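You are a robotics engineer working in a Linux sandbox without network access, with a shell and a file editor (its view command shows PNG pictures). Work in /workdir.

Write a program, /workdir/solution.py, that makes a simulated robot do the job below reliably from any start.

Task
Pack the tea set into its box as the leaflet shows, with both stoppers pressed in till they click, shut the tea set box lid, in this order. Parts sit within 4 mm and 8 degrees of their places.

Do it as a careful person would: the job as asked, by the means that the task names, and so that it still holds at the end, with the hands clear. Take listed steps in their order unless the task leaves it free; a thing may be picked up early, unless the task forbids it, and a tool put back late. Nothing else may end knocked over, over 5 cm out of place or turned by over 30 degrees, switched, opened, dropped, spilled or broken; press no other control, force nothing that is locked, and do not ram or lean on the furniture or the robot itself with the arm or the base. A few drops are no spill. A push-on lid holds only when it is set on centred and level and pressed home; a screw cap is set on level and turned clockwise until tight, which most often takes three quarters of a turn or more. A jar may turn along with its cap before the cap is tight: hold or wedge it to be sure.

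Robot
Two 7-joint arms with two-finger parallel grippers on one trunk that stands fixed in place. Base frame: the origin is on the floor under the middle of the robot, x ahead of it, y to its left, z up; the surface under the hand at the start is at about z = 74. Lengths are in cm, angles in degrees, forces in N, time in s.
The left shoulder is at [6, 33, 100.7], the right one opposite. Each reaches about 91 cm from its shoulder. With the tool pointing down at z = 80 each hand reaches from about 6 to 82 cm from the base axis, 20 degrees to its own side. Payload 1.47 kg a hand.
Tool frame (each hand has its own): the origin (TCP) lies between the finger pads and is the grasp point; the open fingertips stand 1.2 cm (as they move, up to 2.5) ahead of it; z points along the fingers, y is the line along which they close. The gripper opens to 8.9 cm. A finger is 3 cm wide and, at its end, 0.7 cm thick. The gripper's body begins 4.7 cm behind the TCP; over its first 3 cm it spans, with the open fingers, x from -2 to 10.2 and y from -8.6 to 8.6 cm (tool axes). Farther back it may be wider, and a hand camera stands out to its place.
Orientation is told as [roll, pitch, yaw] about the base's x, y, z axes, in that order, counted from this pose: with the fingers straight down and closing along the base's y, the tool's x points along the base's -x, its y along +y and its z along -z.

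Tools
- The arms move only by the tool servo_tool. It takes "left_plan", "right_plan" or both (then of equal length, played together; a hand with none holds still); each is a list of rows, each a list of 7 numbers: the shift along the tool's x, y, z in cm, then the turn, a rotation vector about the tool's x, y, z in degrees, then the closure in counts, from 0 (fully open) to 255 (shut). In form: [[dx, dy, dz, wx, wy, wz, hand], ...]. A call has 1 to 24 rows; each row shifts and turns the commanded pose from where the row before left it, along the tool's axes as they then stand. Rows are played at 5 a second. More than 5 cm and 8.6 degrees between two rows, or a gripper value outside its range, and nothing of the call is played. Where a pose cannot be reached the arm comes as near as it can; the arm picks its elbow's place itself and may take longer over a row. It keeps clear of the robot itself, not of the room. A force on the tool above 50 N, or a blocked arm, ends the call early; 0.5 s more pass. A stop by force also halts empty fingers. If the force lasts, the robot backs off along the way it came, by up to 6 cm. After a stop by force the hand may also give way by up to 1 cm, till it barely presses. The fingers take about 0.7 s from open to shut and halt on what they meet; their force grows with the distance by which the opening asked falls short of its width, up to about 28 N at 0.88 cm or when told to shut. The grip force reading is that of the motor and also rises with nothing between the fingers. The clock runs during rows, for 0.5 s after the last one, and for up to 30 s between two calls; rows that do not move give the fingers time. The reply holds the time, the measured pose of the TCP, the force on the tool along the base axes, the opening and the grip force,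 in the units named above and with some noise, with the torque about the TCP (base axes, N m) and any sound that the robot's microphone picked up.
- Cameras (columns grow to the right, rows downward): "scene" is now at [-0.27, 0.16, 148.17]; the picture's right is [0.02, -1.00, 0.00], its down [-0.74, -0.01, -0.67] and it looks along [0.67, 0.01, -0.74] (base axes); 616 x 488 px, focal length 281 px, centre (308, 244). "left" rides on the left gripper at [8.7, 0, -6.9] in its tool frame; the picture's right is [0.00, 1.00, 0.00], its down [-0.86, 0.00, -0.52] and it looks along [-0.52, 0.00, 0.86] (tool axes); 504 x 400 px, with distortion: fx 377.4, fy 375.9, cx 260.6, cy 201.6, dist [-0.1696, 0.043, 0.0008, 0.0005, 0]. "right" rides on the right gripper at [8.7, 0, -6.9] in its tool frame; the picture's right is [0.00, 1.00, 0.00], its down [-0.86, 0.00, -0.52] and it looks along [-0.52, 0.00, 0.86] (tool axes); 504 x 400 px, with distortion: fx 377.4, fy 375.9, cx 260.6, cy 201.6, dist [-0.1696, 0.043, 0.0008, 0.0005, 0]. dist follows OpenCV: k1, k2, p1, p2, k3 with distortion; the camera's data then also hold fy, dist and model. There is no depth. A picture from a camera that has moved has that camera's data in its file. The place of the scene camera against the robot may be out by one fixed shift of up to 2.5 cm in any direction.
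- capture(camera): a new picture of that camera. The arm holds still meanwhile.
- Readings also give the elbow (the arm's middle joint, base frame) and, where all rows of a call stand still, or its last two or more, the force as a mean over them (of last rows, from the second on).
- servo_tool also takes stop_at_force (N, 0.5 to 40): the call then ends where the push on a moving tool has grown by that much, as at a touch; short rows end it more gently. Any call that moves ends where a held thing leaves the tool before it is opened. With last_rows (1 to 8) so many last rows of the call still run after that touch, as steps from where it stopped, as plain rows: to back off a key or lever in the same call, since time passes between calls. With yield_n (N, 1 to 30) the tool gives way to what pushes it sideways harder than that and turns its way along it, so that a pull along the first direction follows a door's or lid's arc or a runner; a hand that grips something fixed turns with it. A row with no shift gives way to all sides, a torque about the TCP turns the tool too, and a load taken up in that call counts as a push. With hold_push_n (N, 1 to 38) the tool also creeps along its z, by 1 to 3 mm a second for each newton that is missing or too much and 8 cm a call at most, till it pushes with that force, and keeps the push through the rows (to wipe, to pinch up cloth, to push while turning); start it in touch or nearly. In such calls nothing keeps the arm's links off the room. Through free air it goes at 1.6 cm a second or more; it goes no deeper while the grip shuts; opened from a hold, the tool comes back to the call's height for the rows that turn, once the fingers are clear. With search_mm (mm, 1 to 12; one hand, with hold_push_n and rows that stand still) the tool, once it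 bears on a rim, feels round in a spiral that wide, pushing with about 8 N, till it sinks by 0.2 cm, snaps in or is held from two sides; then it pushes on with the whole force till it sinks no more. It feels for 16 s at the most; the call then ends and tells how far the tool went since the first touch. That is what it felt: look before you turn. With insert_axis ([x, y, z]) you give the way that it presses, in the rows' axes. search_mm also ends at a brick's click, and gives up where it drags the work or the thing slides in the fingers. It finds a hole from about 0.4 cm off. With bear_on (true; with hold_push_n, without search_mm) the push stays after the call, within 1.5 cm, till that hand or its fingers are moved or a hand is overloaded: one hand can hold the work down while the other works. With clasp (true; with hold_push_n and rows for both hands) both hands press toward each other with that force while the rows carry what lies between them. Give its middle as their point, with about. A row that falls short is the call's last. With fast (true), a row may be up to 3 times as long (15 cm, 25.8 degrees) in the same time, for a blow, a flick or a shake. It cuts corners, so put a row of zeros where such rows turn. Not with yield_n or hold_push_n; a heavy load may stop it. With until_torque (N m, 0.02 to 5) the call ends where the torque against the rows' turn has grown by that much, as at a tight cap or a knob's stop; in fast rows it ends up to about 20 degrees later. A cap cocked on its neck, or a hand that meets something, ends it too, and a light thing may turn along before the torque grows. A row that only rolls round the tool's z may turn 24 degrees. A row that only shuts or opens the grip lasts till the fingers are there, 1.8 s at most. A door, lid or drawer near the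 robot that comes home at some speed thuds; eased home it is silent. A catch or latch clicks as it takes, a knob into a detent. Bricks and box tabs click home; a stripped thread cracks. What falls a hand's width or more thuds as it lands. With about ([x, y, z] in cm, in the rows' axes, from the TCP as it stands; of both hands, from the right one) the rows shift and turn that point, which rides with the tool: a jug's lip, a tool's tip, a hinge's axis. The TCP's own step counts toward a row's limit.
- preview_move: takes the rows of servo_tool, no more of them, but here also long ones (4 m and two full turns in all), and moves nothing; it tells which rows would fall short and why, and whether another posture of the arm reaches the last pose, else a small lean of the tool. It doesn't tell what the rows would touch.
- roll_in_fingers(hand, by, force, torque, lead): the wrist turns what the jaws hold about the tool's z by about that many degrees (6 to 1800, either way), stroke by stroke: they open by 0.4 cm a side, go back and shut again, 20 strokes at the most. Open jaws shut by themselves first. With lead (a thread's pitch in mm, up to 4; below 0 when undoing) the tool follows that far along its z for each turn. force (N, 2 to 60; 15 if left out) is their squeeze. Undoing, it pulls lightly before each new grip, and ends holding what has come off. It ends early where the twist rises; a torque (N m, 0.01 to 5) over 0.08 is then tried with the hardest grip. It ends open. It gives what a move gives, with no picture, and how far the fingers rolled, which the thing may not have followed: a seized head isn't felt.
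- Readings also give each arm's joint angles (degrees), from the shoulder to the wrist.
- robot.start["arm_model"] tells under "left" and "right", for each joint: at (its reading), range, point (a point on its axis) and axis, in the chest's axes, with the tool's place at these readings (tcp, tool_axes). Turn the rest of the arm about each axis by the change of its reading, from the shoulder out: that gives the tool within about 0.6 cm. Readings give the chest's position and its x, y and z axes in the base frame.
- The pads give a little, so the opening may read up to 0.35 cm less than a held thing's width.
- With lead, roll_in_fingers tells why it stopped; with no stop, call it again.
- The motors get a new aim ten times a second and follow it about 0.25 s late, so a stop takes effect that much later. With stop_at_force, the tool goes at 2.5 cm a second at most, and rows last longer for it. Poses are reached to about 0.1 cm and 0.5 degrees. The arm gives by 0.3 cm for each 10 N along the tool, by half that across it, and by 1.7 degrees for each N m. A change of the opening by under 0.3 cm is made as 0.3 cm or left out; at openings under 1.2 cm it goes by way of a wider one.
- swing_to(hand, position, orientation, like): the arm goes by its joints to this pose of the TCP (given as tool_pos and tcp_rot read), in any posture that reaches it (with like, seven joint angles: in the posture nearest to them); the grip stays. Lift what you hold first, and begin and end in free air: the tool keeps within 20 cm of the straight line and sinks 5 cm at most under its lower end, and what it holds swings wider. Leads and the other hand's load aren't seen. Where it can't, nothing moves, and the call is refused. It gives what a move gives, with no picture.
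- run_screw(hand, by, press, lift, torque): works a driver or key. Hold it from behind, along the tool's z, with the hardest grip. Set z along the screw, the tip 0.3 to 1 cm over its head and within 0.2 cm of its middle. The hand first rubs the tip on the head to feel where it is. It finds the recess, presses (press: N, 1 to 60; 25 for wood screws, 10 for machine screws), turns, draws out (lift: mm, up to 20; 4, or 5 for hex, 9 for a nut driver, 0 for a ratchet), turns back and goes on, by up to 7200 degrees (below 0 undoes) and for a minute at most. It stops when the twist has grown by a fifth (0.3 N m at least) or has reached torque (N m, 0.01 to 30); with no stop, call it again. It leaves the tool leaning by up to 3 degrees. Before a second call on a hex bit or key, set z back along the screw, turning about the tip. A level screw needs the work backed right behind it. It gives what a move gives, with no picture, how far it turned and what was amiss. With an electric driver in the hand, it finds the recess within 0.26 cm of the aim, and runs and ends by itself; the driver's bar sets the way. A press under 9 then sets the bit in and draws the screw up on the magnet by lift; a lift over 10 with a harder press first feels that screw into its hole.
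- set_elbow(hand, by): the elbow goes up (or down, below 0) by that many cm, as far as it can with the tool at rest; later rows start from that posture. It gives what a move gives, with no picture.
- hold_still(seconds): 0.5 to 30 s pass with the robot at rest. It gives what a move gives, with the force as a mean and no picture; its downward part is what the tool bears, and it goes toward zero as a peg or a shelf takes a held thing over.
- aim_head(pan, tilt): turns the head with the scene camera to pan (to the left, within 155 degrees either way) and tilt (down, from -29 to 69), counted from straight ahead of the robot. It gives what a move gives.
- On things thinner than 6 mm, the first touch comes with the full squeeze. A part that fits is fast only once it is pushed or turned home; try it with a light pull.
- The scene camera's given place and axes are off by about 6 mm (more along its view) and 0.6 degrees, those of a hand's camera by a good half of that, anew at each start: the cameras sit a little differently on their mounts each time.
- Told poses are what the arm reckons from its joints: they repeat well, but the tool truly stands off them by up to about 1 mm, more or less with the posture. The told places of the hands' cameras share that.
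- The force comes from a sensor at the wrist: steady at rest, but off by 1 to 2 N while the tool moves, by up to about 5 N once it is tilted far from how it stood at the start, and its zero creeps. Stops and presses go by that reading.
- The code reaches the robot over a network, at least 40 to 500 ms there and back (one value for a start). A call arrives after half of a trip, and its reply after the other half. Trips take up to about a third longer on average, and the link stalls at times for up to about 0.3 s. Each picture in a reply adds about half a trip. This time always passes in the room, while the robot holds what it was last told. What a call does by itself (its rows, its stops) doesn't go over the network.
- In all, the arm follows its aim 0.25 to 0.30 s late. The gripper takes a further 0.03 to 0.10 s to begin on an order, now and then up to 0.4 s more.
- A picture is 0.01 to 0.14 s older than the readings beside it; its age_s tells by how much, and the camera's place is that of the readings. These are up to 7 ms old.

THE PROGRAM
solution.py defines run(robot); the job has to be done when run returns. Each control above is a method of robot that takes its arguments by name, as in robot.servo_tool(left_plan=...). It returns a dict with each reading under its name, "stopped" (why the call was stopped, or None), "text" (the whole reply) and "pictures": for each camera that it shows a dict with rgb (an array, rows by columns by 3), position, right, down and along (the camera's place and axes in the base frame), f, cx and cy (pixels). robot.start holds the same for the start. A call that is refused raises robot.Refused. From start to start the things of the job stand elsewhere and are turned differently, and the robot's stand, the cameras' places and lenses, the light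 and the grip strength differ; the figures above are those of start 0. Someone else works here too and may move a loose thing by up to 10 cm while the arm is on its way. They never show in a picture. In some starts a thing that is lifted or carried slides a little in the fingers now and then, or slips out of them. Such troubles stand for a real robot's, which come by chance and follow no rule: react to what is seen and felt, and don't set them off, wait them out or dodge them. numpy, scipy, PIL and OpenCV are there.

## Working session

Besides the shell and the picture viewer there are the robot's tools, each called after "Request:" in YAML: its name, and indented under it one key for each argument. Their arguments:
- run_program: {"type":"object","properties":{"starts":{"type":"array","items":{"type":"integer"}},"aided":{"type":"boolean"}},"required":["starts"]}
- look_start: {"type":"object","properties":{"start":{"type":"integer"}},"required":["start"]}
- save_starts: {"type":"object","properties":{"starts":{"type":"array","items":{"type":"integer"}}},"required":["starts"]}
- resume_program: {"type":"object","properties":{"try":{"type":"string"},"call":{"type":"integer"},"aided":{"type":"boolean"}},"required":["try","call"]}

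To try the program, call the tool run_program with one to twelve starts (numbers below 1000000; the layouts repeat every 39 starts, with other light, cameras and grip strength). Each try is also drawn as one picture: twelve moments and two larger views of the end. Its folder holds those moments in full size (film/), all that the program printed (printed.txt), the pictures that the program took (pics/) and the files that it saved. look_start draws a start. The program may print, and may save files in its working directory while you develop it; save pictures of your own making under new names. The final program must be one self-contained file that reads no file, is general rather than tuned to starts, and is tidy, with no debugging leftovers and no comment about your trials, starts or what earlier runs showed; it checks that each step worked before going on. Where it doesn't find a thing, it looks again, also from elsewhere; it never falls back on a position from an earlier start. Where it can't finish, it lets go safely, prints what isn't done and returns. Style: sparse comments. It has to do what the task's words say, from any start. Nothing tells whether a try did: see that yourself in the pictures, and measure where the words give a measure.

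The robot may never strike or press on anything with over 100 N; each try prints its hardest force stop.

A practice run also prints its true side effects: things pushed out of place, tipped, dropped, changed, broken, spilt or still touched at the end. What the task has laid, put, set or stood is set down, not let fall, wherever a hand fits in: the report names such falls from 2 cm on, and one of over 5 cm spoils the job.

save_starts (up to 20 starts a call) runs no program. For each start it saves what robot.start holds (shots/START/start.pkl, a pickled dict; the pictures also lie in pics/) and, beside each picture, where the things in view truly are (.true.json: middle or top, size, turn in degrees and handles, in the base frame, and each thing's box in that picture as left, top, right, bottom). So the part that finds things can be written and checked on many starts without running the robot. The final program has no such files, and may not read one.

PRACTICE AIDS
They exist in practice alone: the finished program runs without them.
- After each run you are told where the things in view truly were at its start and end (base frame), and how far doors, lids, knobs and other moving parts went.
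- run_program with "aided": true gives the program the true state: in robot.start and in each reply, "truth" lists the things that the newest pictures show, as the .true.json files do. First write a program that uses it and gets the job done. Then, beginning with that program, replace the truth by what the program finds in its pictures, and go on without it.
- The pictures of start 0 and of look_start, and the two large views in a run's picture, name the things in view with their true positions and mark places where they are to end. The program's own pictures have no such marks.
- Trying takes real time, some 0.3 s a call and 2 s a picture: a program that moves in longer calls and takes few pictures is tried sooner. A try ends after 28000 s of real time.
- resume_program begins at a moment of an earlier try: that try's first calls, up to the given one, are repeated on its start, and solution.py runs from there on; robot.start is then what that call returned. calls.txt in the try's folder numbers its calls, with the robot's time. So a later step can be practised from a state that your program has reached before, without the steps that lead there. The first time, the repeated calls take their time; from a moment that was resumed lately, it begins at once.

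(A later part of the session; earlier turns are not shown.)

View /workdir/dev/v.png

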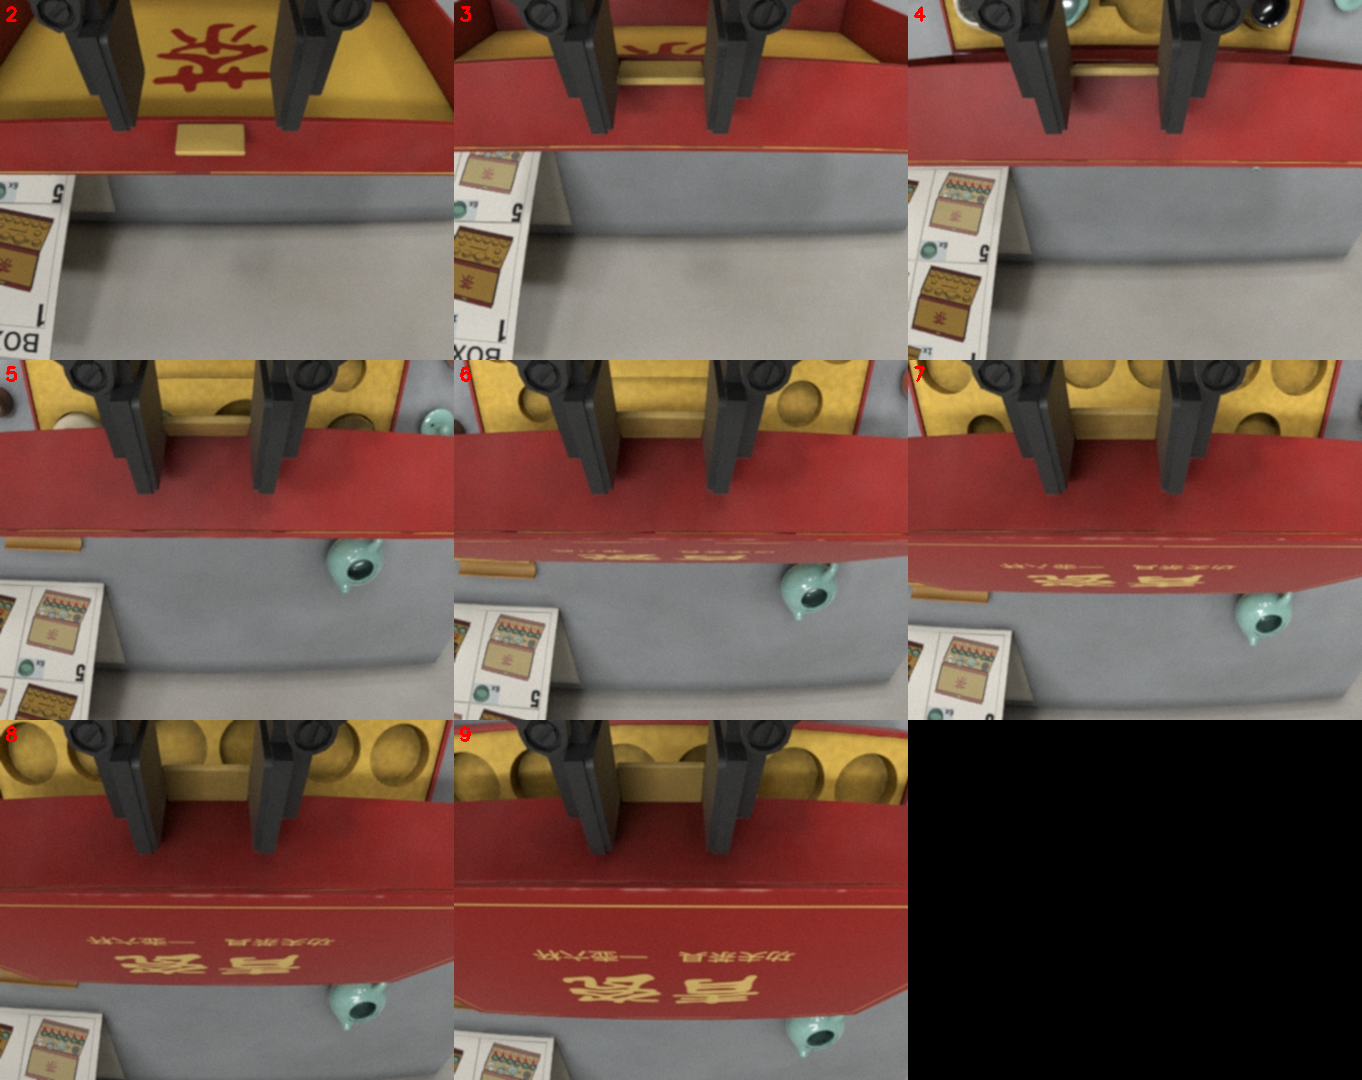

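```bash
cd /workdir/dev; python3 -c "
import json
d=json.load(open('/workdir/shots/14/pics/000_scene.true.json'))
for t in (d if isinstance(d,list) else d.get('things',d)):
    if 'box lid' in str(t.get('name','')): print(t)
"; grep -n "truth" trace.py | head
```

```text
12:    def __init__(s, r): s.r, s.start, s.Refused, s.n, s.clock, s.truth = r, r.start, r.Refused, 0, 0, []
22:                arm = next((a for a in _P.arms if a.side == k['camera']), None); s.truth = out.get('truth', [])
23:                _PICS.append(dict(n=s.n, who=who, pic=p, side=k['camera'], truth=s.truth, tool=arm and arm.pose, opening=arm and float(arm.read('opening')), eye=arm and arm.eye.copy(), balance=arm and arm.balance.copy(),
57:    tr = _P.robot.truth; box = [t for t in tr if t['name'] == 'tea set box']; key = part.kind.name.split()[-1]
75:_meth(Packer, 'seek', lambda s, a, r: (a[1].kind.name, a[1].at, [(t['name'], t['centre'], t.get('tilt')) for t in s.robot.truth if t.get('tilt', 0) > 3 or norm(np.array(t['centre'][:2]) - a[1].at[:2]) < 6]))
```

```bash
cd /workdir/dev; cat > body_lid.py <<'E'
def body(pk, w, robot):
    global YIELDING
    _LIMIT.update(pics=900, prints=900)
    arm = pk.arms[1]
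    move = pk.planner.lid_move(arm, TAB, LID_OPEN, 20, {}) or pk.planner.lid_move(arm, TAB, LID_OPEN, 45, {})
    _print('move', move.stance, move.angles, move.tilts)
    def true_angle():
        robot.capture(camera='scene')
        t = [t for t in robot.truth if t['name'] == 'tea set box lid']
        if not t: return np.nan
        if not hasattr(body, 'said'):
            body.said = _print(t[0])
        return next((v for k, v in t[0].items() if k in ('at', 'angle', 'value', 'position', 'turned_to', 'open')), np.nan)
    for squeeze, YIELDING in ((0.6, 0.03), (1.2, 0.03), (1.2, 0.08), (0.6, 0.08)):
        pk.take_lid(move)
        arm.grip(3.2 - squeeze)
        _print('squeeze', squeeze, YIELDING, arm.read('grip_force'))
        try:
            for end in (76, 44, 28, 60, 106):
                pk.lead_lid(move, end)
                R = lid_frame(w.box, w.angle)[:3, :3]
                _print(end, 'true', true_angle(), 'off', np.round((arm.state - move.state(w.box, w.angle))[:3] @ R, 2), 'F', np.round((arm.read('wrist_force') - move.idle) @ R, 1))
        except Mishap as m:
            _print(m); return
        w.angle = LID_OPEN
        pk.let_lid_go(arm)
E
./py resume.py 068_start248 159 body_lid.py
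```

```text
(no output)
```

Request:
resume_program:
  try: "068_start248"
  call: 159
  aided: true

```text
start 248: the program ran to its end; ended at 503 s after 136 calls; force stops 0; side effects: none; picture: runs/071_start248/film.png
truly, at the start (base frame, cm): tea set box middle [60.0, 14.0, 75.8], turned -90.0 degrees; celadon pot middle [81.3, 32.4, 76.4], turned -18.0 degrees; celadon pot lid middle [64.6, 38.9, 75.4], turned -103.0 degrees; celadon pitcher middle [58.3, -30.5, 76.6], turned 64.0 degrees; celadon strainer middle [79.5, -26.0, 75.2], turned -6.0 degrees; small caddy middle [73.4, 49.0, 76.5], turned -104.0 degrees; small caddy middle [47.0, -27.7, 76.5], turned -89.0 degrees; celadon cup middle [47.6, 39.6, 75.5], turned -77.0 degrees; celadon cup middle [54.5, 49.8, 75.5], turned 134.0 degrees; celadon cup middle [44.1, 23.9, 75.5], turned -5.0 degrees; celadon cup middle [44.3, -4.2, 75.5], turned 11.0 degrees; celadon cup middle [56.1, -20.0, 75.5], turned 73.0 degrees; celadon cup middle [43.2, 7.4, 75.5], turned 14.0 degrees; clay tea pet middle [56.3, 39.5, 75.4], turned -159.0 degrees; clay lid rest middle [62.3, -9.6, 75.3], turned 176.0 degrees; bamboo scoop middle [80.0, -9.2, 74.7], turned -92.0 degrees
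truly, at the end (base frame, cm): tea set box middle [60.0, 14.0, 75.8], turned -90.0 degrees; celadon pot middle [81.3, 32.4, 76.4], turned -18.0 degrees; celadon pot lid middle [64.6, 38.9, 75.4], turned -103.0 degrees; celadon cup middle [47.6, 39.6, 75.5], turned -77.0 degrees; celadon cup middle [54.5, 49.8, 75.5], turned 134.0 degrees; celadon cup middle [44.1, 23.9, 75.5], turned -5.0 degrees; celadon cup middle [44.3, -4.2, 75.5], turned 11.0 degrees; celadon cup middle [43.2, 7.4, 75.5], turned 14.0 degrees; clay tea pet middle [56.3, 39.5, 75.4], turned -159.0 degrees; clay lid rest middle [62.3, -9.6, 75.3], turned 176.0 degrees; bamboo scoop middle [80.0, -9.2, 74.7], turned -92.0 degrees; caddy stopper middle [64.6, 45.8, 75.1], turned 40.0 degrees; caddy stopper middle [45.2, -20.4, 75.1], turned -23.0 degrees; tea set box lid middle [60.0, 14.0, 81.1], turned to -0.0 degrees (shut 0.0, open 108.0)
truly, parts that move: tea set box lid turns from 0 (shut) to 108 (open) degrees: 75.6 at the start, -0 to 106.2 on the way, -0 at the end
move [90.   -0.95] [108.    98.22  88.44  78.67  68.89  59.11  49.33  39.56  29.78  20.  ] [64 64 64 64 64 60 60 60 60 60]
squeeze 0.6 0.03 13.8
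{'name': 'tea set box lid', 'centre': [71.7, 14.0, 89.4], 'handles': [[65.7, 14.0, 100.4]], 'moves': 'turns', 'axis': [0.0, 1.0, 0.0], 'pivot': [71.2, 14.0, 77.7], 'now': 75.6, 'shut_open': [0.0, 108.0]}
76 true nan off [0.06 0.09 0.03] F [-0.3  0.   0.2]
44 true nan off [ 0.1  -0.02  0.1 ] F [-0.3  0.  -0. ]
28 true nan off [ 0.1  -0.1   0.09] F [ 0.  -0.3 -0.6]
60 true nan off [0.07 0.07 0.06] F [ 0.   0.2 -0.4]
106 true nan off [0.01 0.11 0.03] F [-0.5 -0.3  0.2]
squeeze 1.2 0.03 22.5
76 true nan off [0.03 0.03 0.06] F [-0.   0.4  0.5]
44 true nan off [ 0.09 -0.14  0.07] F [ 2.3 -2.4 -0. ]
28 true nan off [ 0.09 -0.26  0.11] F [-0.5 -1.4 -0.6]
60 true nan off [ 0.05 -0.03  0.03] F [2.1 0.7 0. ]
106 true nan off [0.01 0.06 0.01] F [1.3 0.2 0.5]
squeeze 1.2 0.08 23.0
76 true nan off [ 0.04  0.03 -0.02] F [-0.1  0.8  0.2]
44 true nan off [ 0.06 -0.1   0.03] F [-1.4  1.6 -0.5]
28 true nan off [ 0.08 -0.19 -0.02] F [ 1.8 -3.  -0.5]
60 true nan off [0.03 0.03 0.09] F [-2.5  2.2 -0.7]
106 true nan off [-0.03  0.02  0.03] F [2.2 1.2 0.3]
squeeze 0.6 0.08 14.1
76 true nan off [ 0.04 -0.01  0.07] F [-1.3 -0.3  0.3]
44 true nan off [ 0.04 -0.21  0.23] F [-2.2  2.1  0. ]
the lid got away from the hand
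calls 136 pics 23 cpu 1
```

```bash
cd /workdir/dev; cat > w1.py <<'E'
from pics import *
import sys
for p in pics(sys.argv[1]):
    t=[t for t in p['truth'] if t['name']=='tea set box lid']
    if t and p['side']=='scene': print(p['n'], round(p.get('angle',0),1), t[0]['now'], t[0]['handles'], end=' | ')
E
./py w1.py 071_start248; echo; sh tr.sh 071_start248 124 134 200
```

```text
14 76.0 75.6 [[65.7, 14.0, 100.4]] | 20 44.0 43.1 [[54.4, 14.0, 93.9]] | 24 28.0 27.0 [[50.5, 14.0, 88.6]] | 30 60.0 59.4 [[59.6, 14.0, 98.0]] | 51 76.0 75.4 [[65.6, 14.0, 100.4]] | 57 44.0 42.6 [[54.2, 14.0, 93.8]] | 61 28.0 26.5 [[50.4, 14.0, 88.4]] | 67 60.0 58.9 [[59.4, 14.0, 97.9]] | 89 76.0 75.3 [[65.6, 14.0, 100.4]] | 95 44.0 42.8 [[54.2, 14.0, 93.9]] | 99 28.0 26.5 [[50.4, 14.0, 88.5]] | 105 60.0 59.3 [[59.5, 14.0, 98.0]] | 126 76.0 75.2 [[65.6, 14.0, 100.4]] | 132 44.0 42.8 [[54.3, 14.0, 93.9]] | 
124 487 r body>lead_lid 3 [65.88 13.98 102.69] [-0.2 63.9 179.9] F [1.5 0.4 -1.6] o 3.19 13.2 
125 488 r body>lead_lid 2 [64.45 14.01 102.38] [-0.2 63.9 179.8] F [1.6 -2.5 -2.4] o 3.19 13.7 
126 PIC 21 scene body>true_angle
127 490 r body>lead_lid 3 [61.7 13.99 101.53] [-0.1 63.9 179.9] F [1.7 -2.9 -2.8] o 3.19 14.1 
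128 492 r body>lead_lid 3 [59.06 14. 100.36] [0.1 61.2 -179.7] F [2.2 1.6 -3.6] o 3.19 13.7 
129 493 r body>lead_lid 3 [56.77 13.98 98.91] [0.2 60. -179.6] F [0.4 -2.9 -0.9] o 3.19 13.9 
130 495 r body>lead_lid 3 [54.43 13.96 97.04] [0.1 59.9 -179.6] F [3. 0.3 -4.7] o 3.19 13.5 
131 496 r body>lead_lid 2 [53.49 13.98 96.14] [0. 60. -179.8] F [-0.3 -3.4 -0.7] o 3.19 13.4 
132 PIC 22 scene body>true_angle
133 498 r body>lead_lid 3 [51.8 13.99 94.16] [0.1 60. -179.7] F [2.2 -1.3 -3.3] o 3.19 13.6 
134 500 r body>lead_lid 3 [50.34 13.98 92.04] [0.2 60. -179.6] F [1.3 -0.9 -1.9] o 2.56 0.1 heard: thud STOP row 3 (right hand): the held thing left the tool; the commanded pose is now the
```

```bash
cd /workdir/dev; cat > body_lid.py <<'E'
def body(pk, w, robot):
    global YIELDING
    _LIMIT.update(pics=900, prints=900)
    arm = pk.arms[1]
    move = pk.planner.lid_move(arm, TAB, LID_OPEN, 20, {})
    def true_angle():
        robot.capture(camera='scene')
        return [t['now'] for t in robot.truth if t['name'] == 'tea set box lid']
    for squeeze in (1.2,) * 5:
        pk.take_lid(move)
        arm.grip(3.2 - squeeze)
        try:
            for end in (20, 106):
                pk.lead_lid(move, end)
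                _print(end, 'true', true_angle(), end=' ')
        except Mishap as m:
            _print(m); break
        w.angle = LID_OPEN
        pk.let_lid_go(arm)
    pk.park(arm)
    pk.bring_lid_to(0)
    moves = pk.planner.lid_moves(pk.arms, 0)
    move = moves[-1].reversed(); arm = move.arm
    _print('\nmove', arm.side, move.stance, move.angles, move.tilts)
    for squeeze in (1.2,) * 5:
        pk.take_lid(move)
        arm.grip(3.2 - squeeze)
        try:
            for end in (move.angles[-1], 2):
                pk.lead_lid(move, end)
                _print(end, 'true', true_angle(), end=' ')
            w.angle = 0
            pk.let_lid_go(arm)
        except Mishap as m:
            _print(m); w.angle = 0; w.in_doubt = False
E
./py resume.py 068_start248 159 body_lid.py
```

```text
(no output)
```

Request:
resume_program:
  try: "068_start248"
  call: 159
  aided: true

```text
start 248: the program ran to its end; ended at 736 s after 279 calls; force stops 0; side effects: none; picture: runs/072_start248/film.png
truly, at the start (base frame, cm): tea set box middle [60.0, 14.0, 75.8], turned -90.0 degrees; celadon pot middle [81.3, 32.4, 76.4], turned -18.0 degrees; celadon pot lid middle [64.6, 38.9, 75.4], turned -103.0 degrees; celadon pitcher middle [58.3, -30.5, 76.6], turned 64.0 degrees; celadon strainer middle [79.5, -26.0, 75.2], turned -6.0 degrees; small caddy middle [73.4, 49.0, 76.5], turned -104.0 degrees; small caddy middle [47.0, -27.7, 76.5], turned -89.0 degrees; celadon cup middle [47.6, 39.6, 75.5], turned -77.0 degrees; celadon cup middle [54.5, 49.8, 75.5], turned 134.0 degrees; celadon cup middle [44.1, 23.9, 75.5], turned -5.0 degrees; celadon cup middle [44.3, -4.2, 75.5], turned 11.0 degrees; celadon cup middle [56.1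, -20.0, 75.5], turned 73.0 degrees; celadon cup middle [43.2, 7.4, 75.5], turned 14.0 degrees; clay tea pet middle [56.3, 39.5, 75.4], turned -159.0 degrees; clay lid rest middle [62.3, -9.6, 75.3], turned 176.0 degrees; bamboo scoop middle [80.0, -9.2, 74.7], turned -92.0 degrees
truly, at the end (base frame, cm): tea set box middle [61.0, 14.0, 75.8], turned -90.0 degrees; celadon pitcher middle [67.1, 7.9, 77.4], turned -90.0 degrees; celadon strainer middle [79.5, -26.0, 75.2], turned -6.0 degrees; small caddy middle [67.1, 0.3, 77.3], turned -59.0 degrees; celadon cup middle [47.6, 39.6, 75.5], turned -77.0 degrees; celadon cup middle [44.1, 23.9, 75.5], turned -5.0 degrees; celadon cup middle [44.3, -4.2, 75.5], turned 11.0 degrees; celadon cup middle [56.1, -20.0, 75.5], turned 73.0 degrees; celadon cup middle [43.2, 7.4, 75.5], turned 14.0 degrees; clay tea pet middle [56.3, 39.5, 75.4], turned -159.0 degrees; clay lid rest middle [62.3, -9.6, 75.3], turned 176.0 degrees; bamboo scoop middle [80.0, -9.2, 74.7], turned -92.0 degrees; caddy stopper middle [45.2, -20.4, 75.1], turned -23.0 degrees; tea set box lid middle [73.1, 14.0, 89.4], turned to 77.4 degrees (shut 0.0, open 108.0); cup box middle [50.5, -44.5, 76.2], turned -87.0 degrees
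truly, parts that move: tea set box lid turns from 0 (shut) to 108 (open) degrees: 18.7 at the start, -0 to 108 on the way, 77.4 at the end
20 true [18.7] 106 true [] 20 true [18.9] 106 true [] 20 true [18.8] 106 true [] 20 true [20.5] 106 true [] 20 true [20.5] 106 true [] 
move left [90.    0.95] [  0.  12.  24.  36.  48.  60.  72.  84.  96. 108.] [16 16 16 16 16 16 20 20 20 20]
108.0 true [] 2 true [1.7] 108.0 true [] the lid got away from the hand
"solution.py", line 2686, in body
    pk.take_lid(move)
    ~~~~~~~~~~~^^^^^^
  File "solution.py", line 2380, in take_lid
    self.check_lid(move, 'the fingers missed the lid')
    ~~~~~~~~~~~~~~^^^^^^^^^^^^^^^^^^^^^^^^^^^^^^^^^^^^
  File "solution.py", line 2388, in check_lid
    raise Mishap(reason)
<run_path>.Mishap: the fingers missed the lid

calls 279 pics 25 cpu 3
```

```bash
cd /workdir/dev; n=$(grep "left the tool" ../runs/072_start248/trace.txt | head -1 | cut -d' ' -f1); sh tr.sh 072_start248 $((n-22)) $((n+9)) 170
```

```text
246 684 l take_lid>align>line 3 [45.93 14.09 81.98] [-0.1 15.9 179.9] F [0.5 -0.3 0.] o 4.83 0.1 
247 687 l body>take_lid>line 6 [46.58 14.04 79.61] [-0.1 15.9 179.9] F [0.4 -0.1 -0.2] o 4.83 0.0 
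248 689 l body>take_lid>grip 1 [46.6 14.02 79.63] [0. 15.9 179.9] F [0.2 -0.3 0.] o 3.19 13.9 
249 690 l body>grip 1 [46.6 14.02 79.62] [0. 15.9 179.8] F [-0.2 0.1 -0.1] o 3.19 22.8 
250 692 l body>lead_lid 3 [46.81 14.03 82.75] [0. 15.8 179.8] F [-0.7 0.2 -1.] o 3.19 22.6 
251 693 l body>lead_lid 3 [47.48 14.04 85.84] [-0.1 15.8 179.7] F [-0.5 0.6 -1.3] o 3.19 22.8 
252 695 l body>lead_lid 3 [48.56 14.05 88.94] [-0.1 15.8 179.8] F [-1.6 0. -0.2] o 3.19 22.2 
253 696 l body>lead_lid 3 [50.01 14.03 91.7] [0. 15.8 179.7] F [0.1 -0.3 -1.2] o 3.19 23.1 
254 698 l body>lead_lid 3 [51.86 14.05 94.34] [0. 15.8 179.8] F [-1.1 -0.5 0.2] o 3.19 23.0 
255 699 l body>lead_lid 3 [54.05 14.04 96.69] [0. 15.8 179.7] F [-0.6 0.1 -0.4] o 3.19 22.8 
256 701 l body>lead_lid 3 [56.48 14.03 98.68] [-0.1 15.8 179.8] F [0.3 0.1 -1.2] o 3.19 22.9 
257 702 l body>lead_lid 3 [59.25 14.04 100.35] [-0.1 16.4 179.7] F [-0.7 0.4 0.6] o 3.19 22.8 
258 704 l body>lead_lid 3 [62.06 14.05 101.53] [0. 18.9 179.6] F [-0.4 -1.1 -0.3] o 3.19 23.5 
259 706 l body>lead_lid 3 [65.1 14.03 102.4] [0. 20. 179.9] F [0.1 -0.3 -0.6] o 3.19 22.6 
260 707 l body>lead_lid 3 [68.26 14.02 102.84] [0. 20. 179.8] F [0. -0.3 0.] o 3.19 23.1 
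261 709 l body>lead_lid 3 [71.42 14.04 102.86] [0. 19.9 179.8] F [0.1 -0.1 -0.5] o 3.19 22.8 
262 710 l body>lead_lid 3 [74.6 14.02 102.47] [0. 20. 179.8] F [0.5 0.2 0.1] o 3.19 22.7 
263 712 l body>lead_lid 3 [77.62 14. 101.65] [0. 20. 179.8] F [-2.3 0.4 1.1] o 3.19 22.9 
264 PIC 23 scene body>true_angle
265 714 l body>lead_lid 3 [74.45 14.01 102.48] [0. 20. 179.9] F [0.5 0. -0.7] o 3.19 23.6 
266 715 l body>lead_lid 3 [71.29 14.03 102.87] [0. 20.1 179.9] F [0.6 0.3 -0.6] o 3.19 22.8 
267 717 l body>lead_lid 3 [68.02 14. 102.8] [0.1 20.1 179.9] F [0.3 -0.8 0.5] o 3.19 22.9 
268 718 l body>lead_lid 3 [64.82 14.05 102.3] [0.1 20. 179.8] F [0.4 -0.2 -0.2] o 1.76 0.0 STOP row 3 (left hand): the held thing left the tool; the commanded pose is now
269 720 l check_lid>let_lid_go>grip 1 [64.82 14.06 102.3] [0.1 20. 179.8] F [0.3 0. -0.3] o 4.16 0.0 
270 722 l check_lid>let_lid_go>line 5 [63.41 14.01 106.07] [0.1 20. 179.9] F [0.5 0.1 -0.1] o 4.16 0.1 
271 724 l go>swing_along>swing 0 [45.4 14.07 84.94] [0. 16.2 180.] F [0.5 0.2 -0.5] o 4.16 0.0 
272 725 l go>swing_along>swing 0 [45.48 14.05 83.45] [0. 16.1 180.] F [0.1 0. -0.2] o 4.16 0.0 
273 726 l travel>go>grip 1 [45.48 14.05 83.46] [0. 16.1 180.] F [0.3 0. -0.2] o 4.77 0.0 
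274 PIC 24 left sight_lid>look>look
275 728 l take_lid>align>line 3 [45.93 14.11 81.97] [0. 16.1 180.] F [0.3 -0.3 0.] o 4.77 0.0 
276 731 l body>take_lid>line 6 [46.55 14.08 79.61] [0. 16.1 180.] F [0.2 -0.1 -0.2] o 4.77 0.0 
277 732 l body>take_lid>grip 1 [46.53 14.08 79.61] [0. 16.1 180.] F [0.5 0. -0.2] o 2.56 0.1 
```

```bash
cd /workdir/dev; sed -n 1,60p mock.py
```

```text
# kinematic stand-in for the robot, with perfect sight: runs the job's logic on the 39 layouts
from load import *
import sol_all as S
from data import parts,STARTS,survey
import pickle,sys,time,traceback,collections
from multiprocessing import Pool
cv2.setNumThreads(1)
NAME={'pet':'tea pet','rest':'lid rest'};K={k.name:k for k in KINDS}
class Robot:
    class Refused(Exception): pass
    def __init__(s,n):
        s.start=pickle.load(open(f'/workdir/shots/{n}/start.pkl','rb'));s.r={k:v for k,v in s.start.items() if k!='pictures'};s.calls=s.pics=0;s.n=n
        box,P=parts(n);s.box=frame([*box['centre'][:2],74],box['yaw'])
        s.parts=[[K[NAME.get(k,k)],frame([*t['centre'][:2],74],t['yaw'] if K[NAME.get(k,k)].period else 0)] for k,t in P]
        for k in (Counter(q.kind for q in SEATS)-Counter(q[0] for q in s.parts)).elements():
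            free=[c for c in grid(np.arange(36,60,2),np.arange(-44,44,2),[74]) if all(norm(c-q[1][:3,3])>9 for q in s.parts) and (np.abs(apply(inverse(s.box),c))[:2]>[24,17]).any()]
            s.parts.append([k,frame(min(free,key=lambda c:norm(c-s.box[:3,3])))])
        s.held={};s.log=[]
    def put(s,h,T,q=None):
        a=s.arms[h];s.r=dict(s.r,stopped=None,text='heard: snap');s.calls+=1
        s.r[h+'_tool_pos']=T[:3,3];s.r[h+'_tcp_rot']=Rotation.from_matrix(T[:3,:3]@DOWN).as_euler('xyz',degrees=True);a.reading=s.r
        if q is None:
            q,ok=a.chain.solve(a.state[None]);q=np.degrees(q[0])
            if not ok[0]: s.log.append('unreached %s'%a.state.round())
        s.r[h+'_joint angles']=q
        if h in s.held: s.held[h][0][1]=T@s.held[h][1]
        return s.r
    def swing_to(s,hand,position,orientation,like):
        T=frame(position);T[:3,:3]=Rotation.from_euler('xyz',orientation,degrees=True).as_matrix()@DOWN;return s.put(hand,T,like)
    def servo_tool(s,left_plan=None,right_plan=None,**k):
        h='left' if left_plan else 'right';T=s.arms[h].pose
        for row in left_plan or right_plan: T=T@frame(row[:3],row[3:6])
        o=8.88*(1-row[6]/255);was=s.r[h+'_opening'];s.r=dict(s.r)
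        if h in s.held and o>was: s.held.pop(h)
        if h not in s.held and o<was:
            q=min(s.parts,key=lambda q:norm(apply(q[1],(0,0,q[0].contact))-apply(T,(0,0,1.5))))
            if norm(apply(q[1],(0,0,q[0].contact))-apply(T,(0,0,1.5)))<2.5 and o<q[0].width: s.held[h]=(q,inverse(T)@q[1])
            elif h in s.lid(): o=max(o,s.lid()[h])
        s.r[h+'_opening']=s.held[h][0][0].width if h in s.held else o
        return s.put(h,T)
    def lid(s): return {h:3.2 if abs(apply(inverse(s.box),a.pose[:3,3])[0])<3 else 0.4 for h,a in s.arms.items() if abs(abs(wrap(a.state[3]-yaw_of(s.box)))-90)<3 and not a.load and a.opening<3 and a.state[2]>77}
    def capture(s,camera):
        s.pics+=1;T=s.arms[camera].pose@CAMERA;p=dict(s.start['pictures'][camera],position=T[:3,3],right=T[:3,0],down=T[:3,1],along=T[:3,2]);return dict(pictures={camera:p})
def prepare(p):
    R=p.robot;w=p.world;n=R.n;R.arms={a.side:a for a in p.arms}
    for a in p.arms[::-1]: a.swing(a.posture_at(a.home));a.wide_view=a.look()
    v=View(R.start['pictures']['scene'] if n not in STARTS else [o for o in survey(n)[0] if o[1]=='scene'][0][3]);B,_,_=find_box(v)
    w.box=R.box;v.pose[:2,3]+=w.box[:2,3]-B[:2,3];w.furnish(v)
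    if n not in STARTS and not -50<w.leaflet[1,3]-w.box[1,3]<-32:
        f=S.find_leaflet;S.find_leaflet=lambda *a:frame((w.front+58,w.box[1,3]-43,74),-90);w.furnish(v);S.find_leaflet=f
    w.R=R;w.bare[:]=True;S.WORLD=w
def note(w,view):
    w.seen+=w.in_view(view,w.cells)
    for k,T in w.R.parts:
        if abs(T[2,3]-74)<.7 and w.in_view(view,T[None,:3,3])[0] and all(norm(q.at-T[:3,3])>2 for q in w.parts): w.parts.append(Part(k,frame([*T[:2,3],74],yaw_of(T)),trust=1))
Packer.prepare=prepare;World.note=note
exec(open('/workdir/dev/stubs.py').read())
def one(n):
    R=Robot(n);t0=time.process_time();S.print=lambda *a:R.log.append('!%d '%R.calls+' '.join(map(str,a)))
    if 'Packer0' not in globals():
```

```bash
cd /workdir/dev; sed -n 60,80p mock.py; cat > w2.py <<'E'
import sys,re
src=open('mock.py').read().split('def one(n)')[0]
exec(src)
def desc(m,box,first=0):
    phi=lambda a:(lambda u:np.degrees(np.arctan2(u[0],-u[2])))(lid_frame(box,a)[:3,1]@tool_frame(m.state(box,a))[:3,:3])
    if m.handle is not TAB: return '%s side>%d'%(m.arm.side[0],m.angles[-1])
    f0,f1=phi(m.angles[0]),phi(m.angles[-1]);p=m.stance[1];g=(f0,f1)[first]
    L=p-0.5*np.tan(np.radians(np.clip(g,-87,87)))
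    return '%s tab %d>%d p%.2f phi %d>%d L%.1f c%.1f%s'%(m.arm.side[0],m.angles[0],m.angles[-1],p,f0,f1,L,m.cost,' RISK' if abs(L)>1.2 and (f0*f1<0 or min(abs(f0),abs(f1))<15) else '')
def one(n):
    R=Robot(n);p=Packer(R);p.prepare();pl=p.planner;b=p.world.box
    out='%2d '%n+'shut: '+' + '.join(desc(m,b) for m in pl.lid_moves(p.arms,0))
    if 'up' in sys.argv: out+='\n     up: '+' + '.join(desc(m,b,1) for m in pl.lid_moves(p.arms,0,True))
    if 'low' in sys.argv:
        for ms,a,h in pl.lowerings(): out+='\n      '+' + '.join(desc(m,b) for m in ms)
    return out
if __name__=='__main__':
    with Pool(2) as P:
        for o in P.map(one,[int(a) for a in sys.argv[1:] if a.isdigit()] or range(39)): print(o)
E
time ./py w2.py low > /tmp/w2a.txt; grep shut /tmp/w2a.txt | cut -c1-100; grep -c RISK /tmp/w2a.txt; wc -l /tmp/w2a.txt; grep -A4 "^14" /tmp/w2a.txt
```

```text
    if 'Packer0' not in globals():
        globals()['Packer0']=1
        for nm,tag in(('stage','S'),('take_lid','L')):
            def mk(f,tag):
                def g(p,*a,**k): p.robot.log.append(tag+(':'+a[0].kind.name if tag=='S' else a[0].arm.side[0]+'%d'%a[0].angles[-1]));return f(p,*a,**k)
                return g
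            setattr(Packer,nm,mk(getattr(Packer,nm),tag))
    S.print=lambda *a:(R.log.append("!%d "%R.calls+" ".join(map(str,a))),sum(l[0]=="!" for l in R.log)>3 and 1/0)
    try: S.run(R)
    except Exception: R.log.append(traceback.format_exc()[-300:] if "ZeroDiv" not in traceback.format_exc() else "ABORT")
    w=S.WORLD;left=[q.kind.name for q in SEATS if not any(k is q.kind and norm((T-w.seat_pose(q))[:3,3])<1 for k,T in R.parts)]
    log=[k+('x%d'%c if c>1 else '') for k,c in collections.Counter(R.log).items()]
    return '%d calls %d pics %d cpu %.0f lid %d %s %s'%(n,R.calls,R.pics,time.process_time()-t0,w.angle,'LEFT %s'%left if left else '',' | '.join(log)[:700])
if __name__=='__main__':
    with Pool(2) as pool:
        for r in pool.imap(one,list(map(int,sys.argv[1:])) or range(39)): print(r,flush=True)
 0 shut: l tab 108>0 p0.95 phi 34>-70 L0.6 c2.0
 1 shut: r tab 108>0 p0.95 phi 29>-78 L0.7 c1.6
 2 shut: r tab 108>0 p0.95 phi 29>-74 L0.7 c1.7
 3 shut: r side>92 + l tab 92>0 p0.95 phi 34>-58 L0.6 c2.0
 4 shut: r tab 108>0 p0.50 phi 54>-58 L-0.2 c2.4
 5 shut: l tab 108>0 p0.95 phi 46>-62 L0.4 c2.4
 6 shut: l tab 108>0 p0.50 phi 49>-54 L-0.1 c2.0
 7 shut: l tab 108>0 p-1.20 phi 1>94 L-1.2 c3.8 RISK
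 8 shut: r tab 108>0 p0.50 phi 54>-26 L-0.2 c1.9
 9 shut: l tab 108>0 p0.95 phi 29>-74 L0.7 c1.9
10 shut: l tab 108>0 p0.95 phi 29>-74 L0.7 c1.8
11 shut: r side>92 + l tab 92>0 p0.95 phi 30>-62 L0.7 c1.8
12 shut: r tab 108>0 p0.95 phi 34>-70 L0.6 c1.9
13 shut: l tab 108>0 p0.50 phi 54>-50 L-0.2 c2.0
14 shut: l tab 108>0 p0.95 phi 37>-74 L0.6 c2.1
15 shut: l side>68 + r tab 68>0 p0.50 phi 42>-26 L0.0 c2.5
16 shut: l tab 108>0 p0.50 phi 49>-50 L-0.1 c1.8
17 shut: l tab 108>0 p0.95 phi 37>-66 L0.6 c2.0
18 shut: l tab 108>0 p0.50 phi 62>-58 L-0.4 c2.8
19 shut: l tab 108>0 p0.50 phi 50>-26 L-0.1 c1.6
20 shut: l tab 108>0 p0.50 phi 50>-26 L-0.1 c1.4
21 shut: l tab 108>0 p0.95 phi 29>-78 L0.7 c1.6
22 shut: r tab 108>0 p0.95 phi 29>-78 L0.7 c1.6
23 shut: l tab 108>0 p0.95 phi 29>-78 L0.7 c1.6
24 shut: l tab 108>0 p0.50 phi 54>-54 L-0.2 c2.2
25 shut: r tab 108>0 p0.50 phi 54>-50 L-0.2 c2.1
26 shut: r side>92 + l tab 92>0 p0.50 phi 46>-54 L-0.0 c2.2
27 shut: l tab 108>0 p0.95 phi 29>-78 L0.7 c1.5
28 shut: r tab 108>0 p0.95 phi 29>-78 L0.7 c1.6
29 shut: l tab 108>0 p0.50 phi 49>-50 L-0.1 c1.8
30 shut: r tab 108>0 p0.50 phi 54>-50 L-0.2 c1.9
31 shut: l tab 108>0 p-0.95 phi -21>86 L-0.7 c2.3
32 shut: l tab 108>0 p0.95 phi 29>-74 L0.7 c1.9
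33 shut: r tab 108>0 p0.50 phi 54>-54 L-0.2 c2.2
34 shut: l tab 108>0 p0.95 phi 29>-78 L0.7 c1.6
35 shut: l tab 108>0 p0.95 phi 29>-78 L0.7 c1.6
36 shut: l tab 108>0 p0.95 phi 37>-74 L0.6 c2.1
37 shut: r side>92 + l tab 92>0 p0.95 phi 30>-70 L0.7 c1.9
38 shut: r tab 108>0 p0.95 phi 37>-66 L0.6 c2.0
20
196 /tmp/w2a.txt
14 shut: l tab 108>0 p0.95 phi 37>-74 L0.6 c2.1
      l tab 108>20 p0.50 phi 54>-34 L-0.2 c1.3
      l tab 108>45 p0.50 phi 49>-13 L-0.1 c1.1
      r tab 108>20 p-0.95 phi 82>-10 L-4.5 c2.1 RISK
      r tab 108>45 p-0.95 phi 86>18 L-8.1 c2.1
real	0m58.257s
user	1m44.760s
sys	0m0.634s
```

```bash
cd /workdir/dev; cat > c54.py <<'E'
from ed import *
cut(F,'    def lid_move(self, arm, handle, start, end, holds):','    def taken_up(','''    def lid_move(self, arm, handle, start, end, holds, upward=False):
        """The best way to lead the lid down, or up, by this handle, or None; at the start other arms may hold it."""
        tilts, angles = np.arange(-20, 91, 4), np.linspace(start, end, min(10, 1 + (start - end) // 4))
        options = grid((90,) if handle.follows else (90, -90), handle.places, tilts)
        change = np.abs(tilts[:, None] - tilts - 4 * handle.follows)
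        places = options[:, 1].reshape(-1, len(tilts))
        history, costs = [], np.tile(places**4 + 15 / handle.point[1], (2, 1))
        for angle in angles:
            states = arm.chain.unwound(lid_pinch(self.world.box, angle, handle, options))
            with self.supposing(angle, holds if angle == start else {}):
                gap = self.room(arm, states, handle.gape)
                if angle in (start, end):
                    gap[self.room(arm, backed_off(states, HOVER), handle.gape) < 0.1] = -1
            reach = np.maximum(norm(backed_off(states, 24.7)[:, :3] - arm.chain.shoulder) - 58, 0)
            here = 0.015 * reach + 1.5 * np.maximum(0.5 - gap, 0) + self.misgivings(arm, states)
            here = np.tile(np.where(gap > 0.12, here, np.inf).reshape(places.shape), (2, 1))
            if not handle.follows:
                # The tab pivots where it first crosses the pad's edge. If that is a side edge, it must not get in
                # line with the fingers, or it slips off. Either condition is kept by one half of the rows.
                across, _, along = (lid_frame(self.world.box, angle)[:3, 1] @ tool_frame(states)[:, :3, :3]).T
                sideways = np.abs(options[:, 1] + 0.5 * across / np.minimum(along, -0.05)) > 1.25
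                in_line = across * np.sign(options[:, 1]) > -0.3
                here += PRECARIOUS * np.r_[sideways * (angle == (end if upward else start)), in_line].reshape(here.shape)
            total = costs[:, None, :] + np.where(change < 13, (0.02 if handle.follows else 0.003) * change**2, np.inf)
            history.append(total.argmin(2))
            costs = total.min(2) + here
            if not np.isfinite(costs).any():
                return None
        row, column = np.unravel_index(costs.argmin(), costs.shape)
        columns = [column]
        for choice in history[:0:-1]:
            columns.insert(0, choice[row, columns[0]])
        return LidMove(costs.min(), arm, handle, options[row * len(tilts) % len(options), :2], angles, tilts[columns])

''')
sub(F,'''    def lid_moves(self, arms, end):
        """Moves after which one of these arms has the lid at this angle by its tab.
''','''    def lid_moves(self, arms, end, upward=False):
        """Moves after which one of these arms has the lid at this angle by its tab; upward, to be played backward.
''')
sub(F,'self.lid_move(arm, TAB, LID_OPEN, end, {}))]','self.lid_move(arm, TAB, LID_OPEN, end, {}, upward))]')
sub(F,'if arm in arms and all(len(plan) > 1 for plan in plans):','if arm in arms and all(len(plan) > 1 or plan[0].cost > PRECARIOUS for plan in plans):')
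sub(F,'self.lid_move(arm, TAB, angle, end, self.taken_up(first)):','self.lid_move(arm, TAB, angle, end, self.taken_up(first), upward):')
sub(G,'moves = self.planner.lid_moves(self.arms, 0)','moves = self.planner.lid_moves(self.arms, 0, bool(angle))')
sub(G,'''            arm.grip(max(handle.width - 0.6, 0.1))
''','''            arm.grip(max(handle.width - 0.6, 0.1))
            if arm.read('grip_force') < 18:
                arm.grip(max(handle.width - 0.95, 0.1))
''')
sub(G,"arm.grip(min(arm.opening + 2.2, OPEN))","arm.grip(min(max(arm.opening + 2.2, arm.read('opening') + 1.6), OPEN))")
E
python3 c54.py; grep -n "^HOVER\|^TILTS\|^LEANS" ../src/*.py
```

```text
../src/f_plan.py:5:LEANS = (0, 20, 70, 90)     # at which a toppled part is let go, the first that can be reached
../src/f_plan.py:6:TILTS = np.array([0, 12, 24, 36, 48, 60, -12.0])
```

```bash
cd /workdir/dev; cat > c55.py <<'E'
from ed import *
sub(G,"arm.grip(min(max(arm.opening + 2.2, arm.read('opening') + 1.6), OPEN))","arm.grip(min(arm.read('opening') + 1.7, OPEN))")
sub(F,"TILTS = np.array([0, 12","PRECARIOUS = 6              # the cost of a hold from which the lid may slip\nTILTS = np.array([0, 12")
sub(F,'''                here += PRECARIOUS * np.r_[sideways * (angle == (end if upward else start)), in_line].reshape(here.shape)
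''','''                sideways &= angle == (end if upward else start)
                here += PRECARIOUS * np.r_[sideways, in_line].reshape(here.shape)
''')
E
python3 c55.py; sh build.sh; python3 lint.py; time ./py w2.py low up > /tmp/w2b.txt; diff <(grep -v "up:" /tmp/w2b.txt) /tmp/w2a.txt | grep "^<" | cut -c1-100;  grep "up:" /tmp/w2b.txt | cut -c6-90 | paste - - 
```

```text
once: ['__post_init__']
attr never read: []
undefined: set()
2655 lines; >120: 0 max 120 comments 65
<       r side>92 + l tab 92>45 p0.50 phi 45>-1 L-0.0 c1.2
<       r side>92 + l tab 92>45 p0.50 phi 46>2 L-0.0 c1.4
<       l side>92 + r tab 92>45 p0.50 phi 46>2 L-0.0 c1.5
<       l side>92 + r tab 92>45 p0.50 phi 45>2 L-0.0 c1.3
<       l tab 108>45 p0.50 phi 57>-5 L-0.3 c1.9
<       l side>92 + r tab 92>45 p0.50 phi 46>2 L-0.0 c1.3
<       l side>92 + r tab 92>20 p0.50 phi 50>-22 L-0.1 c1.3
<       r tab 108>45 p0.50 phi 57>-5 L-0.3 c2.0
<       l tab 108>45 p0.50 phi 62>-5 L-0.4 c2.2
<       l tab 108>45 p0.50 phi 54>-5 L-0.2 c1.7
<       r tab 108>45 p0.50 phi 54>-5 L-0.2 c1.7
<       l side>92 + r tab 92>45 p0.50 phi 46>2 L-0.0 c1.5
<       l side>60 + r tab 60>20 p0.50 phi 13>-22 L0.4 c0.9
<       r tab 108>45 p0.50 phi 49>-9 L-0.1 c1.7
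<       l tab 108>45 p0.50 phi 57>-5 L-0.3 c1.9
<       r tab 108>45 p0.50 phi 54>-5 L-0.2 c1.7
<       l side>92 + r tab 92>20 p0.50 phi 50>-22 L-0.1 c1.3
<       l tab 108>45 p0.50 phi 57>-5 L-0.3 c1.9
<       l tab 108>45 p0.50 phi 58>-1 L-0.3 c2.0
up: r tab 108>0 p0.50 phi 54>-50 L1.1 c2.0	up: r tab 108>0 p0.50 phi 45>-54 L1.2 c1.8
up: r tab 108>0 p0.50 phi 50>-54 L1.2 c1.8	up: l side>92 + r tab 92>0 p0.50 phi 50>-46 L1.0 c1.9
up: r side>92 + l tab 92>0 p0.50 phi 46>-50 L1.1 c1.9	up: l side>92 + r tab 92>0 p0.50 phi 50>-46 L1.0 c1.8
up: l tab 108>0 p0.50 phi 49>-54 L1.2 c2.0	up: l tab 108>0 p-1.20 phi 18>94 L-10.7 c4.0
up: r tab 108>0 p0.50 phi 54>-26 L0.7 c1.9	up: l side>92 + r tab 92>0 p0.50 phi 50>-46 L1.0 c1.7
up: r tab 108>0 p0.50 phi 54>-42 L1.0 c1.8	up: l side>92 + r tab 92>0 p0.50 phi 50>-46 L1.0 c1.7
up: l tab 108>0 p0.50 phi 54>-50 L1.1 c2.0	up: l tab 108>0 p0.50 phi 54>-50 L1.1 c2.0
up: l side>92 + r tab 92>0 p0.50 phi 50>-38 L0.9 c1.6	up: l side>68 + r tab 68>0 p0.50 phi 42>-26 L0.7 c2.5
up: l tab 108>0 p0.50 phi 49>-50 L1.1 c1.8	up: r tab 108>0 p0.50 phi 57>-50 L1.1 c2.3
up: l side>92 + r tab 92>0 p0.50 phi 54>-50 L1.1 c2.2	up: l tab 108>0 p0.50 phi 50>-26 L0.7 c1.6
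up: l tab 108>0 p0.50 phi 50>-26 L0.7 c1.4	up: r tab 108>0 p0.50 phi 50>-50 L1.1 c1.8
up: l tab 108>0 p0.50 phi 50>-54 L1.2 c1.9	up: r tab 108>0 p0.50 phi 50>-50 L1.1 c1.8
up: l tab 108>0 p0.50 phi 54>-54 L1.2 c2.2	up: r tab 108>0 p0.50 phi 54>-50 L1.1 c2.1
up: r side>92 + l tab 92>0 p0.50 phi 46>-54 L1.2 c2.2	up: l side>68 + r tab 68>0 p0.95 phi -17>-86 L8.1 c1.6
up: r tab 108>0 p0.50 phi 46>-54 L1.2 c1.8	up: l tab 108>0 p0.50 phi 49>-50 L1.1 c1.8
up: r tab 108>0 p0.50 phi 54>-50 L1.1 c1.9	up: l tab 108>0 p-0.95 phi 18>86 L-8.1 c2.7
up: r tab 108>0 p0.50 phi 54>-46 L1.0 c2.0	up: r tab 108>0 p0.50 phi 54>-54 L1.2 c2.2
up: r tab 108>0 p0.50 phi 54>-30 L0.8 c1.8	up: r tab 108>0 p0.50 phi 54>-21 L0.7 c1.7
up: l side>92 + r tab 92>0 p0.50 phi 50>-38 L0.9 c1.6	up: l side>92 + r tab 92>0 p0.50 phi 58>-42 L1.0 c2.2
up: l tab 108>0 p0.50 phi 58>-46 L1.0 c2.2	
real	1m33.081s
user	2m49.607s
sys	0m0.571s
```

```bash
cd /workdir/dev; grep -n "PIC\|^!!\|##" ../runs/068_start261/trace.txt | cut -d: -f2- | awk '{ if ($1+0>0) n=$1+0; if (n>=385 && n<=545) print }' | cut -c1-190 | grep -v "settle box" | head -70; python3 - <<'E'
import json
for f in ['/workdir/shots/27/pics/000_scene.true.json']:
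    d=json.load(open(f))
    for t in (d if isinstance(d,list) else d.get('things',d)): print(t['name'],t['centre'],end='; ')
E
```

```text
401 PIC 71 left find>survey>look>look
  ## note missing black stopper | extra 
403 PIC 72 left find>survey>look>look
  ## note missing black stopper | extra 
405 PIC 73 left find>survey>look>look
  ## note missing black stopper | extra 
408 PIC 74 left find>survey>look>look
  ## note missing black stopper | extra 
411 PIC 75 left find>survey>look>look
  ## note missing  | extra 
415 PIC 76 left stage>reach_for>look>look
  ## reach_for ('cup', array([61.75, 21.57, 74.  ]), 0, 'left', array([ 61.75,  21.57,  78.21, -15.  ,   0.  ]), array([ 55.  ,  36.  ,  78.21, -26.2 ,   0.  ]), np.float64(0.0), ('true', [0
425 PIC 77 left stage>set_down>look>look
  ## note missing  | extra 
440 PIC 78 right swing_lid>sight_lid>look>look
  ## follow_lid 108.0 107.75 [43.75  7.77] -86.4
446 PIC 79 left pack>reach_for>look>look
  ## note missing black stopper | extra 
!! Setback: the black stopper is not where it was seen
449 PIC 80 left <genexpr>>survey>look>look
  ## note missing black stopper | extra 
451 PIC 81 left <genexpr>>survey>look>look
  ## note missing black stopper | extra 
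453 PIC 82 left <genexpr>>survey>look>look
  ## note missing black stopper | extra 
455 PIC 83 left <genexpr>>survey>look>look
  ## note missing black stopper | extra 
457 PIC 84 left <genexpr>>survey>look>look
  ## note missing black stopper | extra 
462 PIC 85 right <genexpr>>survey>look>look
  ## note missing black stopper | extra 
466 PIC 86 left <genexpr>>survey>look>look
  ## note missing black stopper | extra 
469 PIC 87 left <genexpr>>survey>look>look
  ## note missing black stopper | extra 
474 PIC 88 right <genexpr>>survey>look>look
  ## note missing black stopper | extra 
478 PIC 89 right take_lid>sight_lid>look>look
  ## follow_lid 108 107.75 [43.75  7.75] -86.4
496 PIC 90 left find>survey>look>look
  ## note missing  | extra 
512 PIC 91 right swing_lid>sight_lid>look>look
  ## follow_lid 108.0 107.75 [43.76  7.71] -86.5
520 PIC 92 left pack>reach_for>look>look
  ## note missing black stopper | extra 
!! Setback: the black stopper is not where it was seen
523 PIC 93 left <genexpr>>survey>look>look
  ## note missing black stopper | extra 
528 PIC 94 left <genexpr>>survey>look>look
  ## note missing black stopper | extra 
533 PIC 95 left <genexpr>>survey>look>look
  ## note missing black stopper | extra 
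535 PIC 96 left <genexpr>>survey>look>look
  ## note missing  | extra 
539 PIC 97 left pack>reach_for>look>look
  ## note missing black stopper | extra 
!! Setback: the black stopper is not where it was seen
tea set box [43.8, 7.7, 75.8]; celadon pot [52.6, 45.9, 76.4]; celadon pot lid [37.1, 37.2, 75.4]; celadon strainer [60.9, -24.2, 75.2]; small caddy [43.7, 38.5, 76.5]; small caddy [51.2, -25.5, 76.5]; celadon cup [42.5, 47.6, 75.5]; celadon cup [27.6, 34.0, 75.5]; celadon cup [23.2, 4.2, 75.5]; celadon cup [28.4, -35.4, 75.5]; celadon cup [23.1, -12.0, 75.5]; clay tea pet [24.7, 49.0, 75.4]; clay lid rest [42.3, -19.6, 75.3]; bamboo scoop [50.5, -38.8, 74.7]; caddy stopper [33.0, -17.0, 75.1]; tea set box lid [61.7, 9.0, 87.3]; 
```

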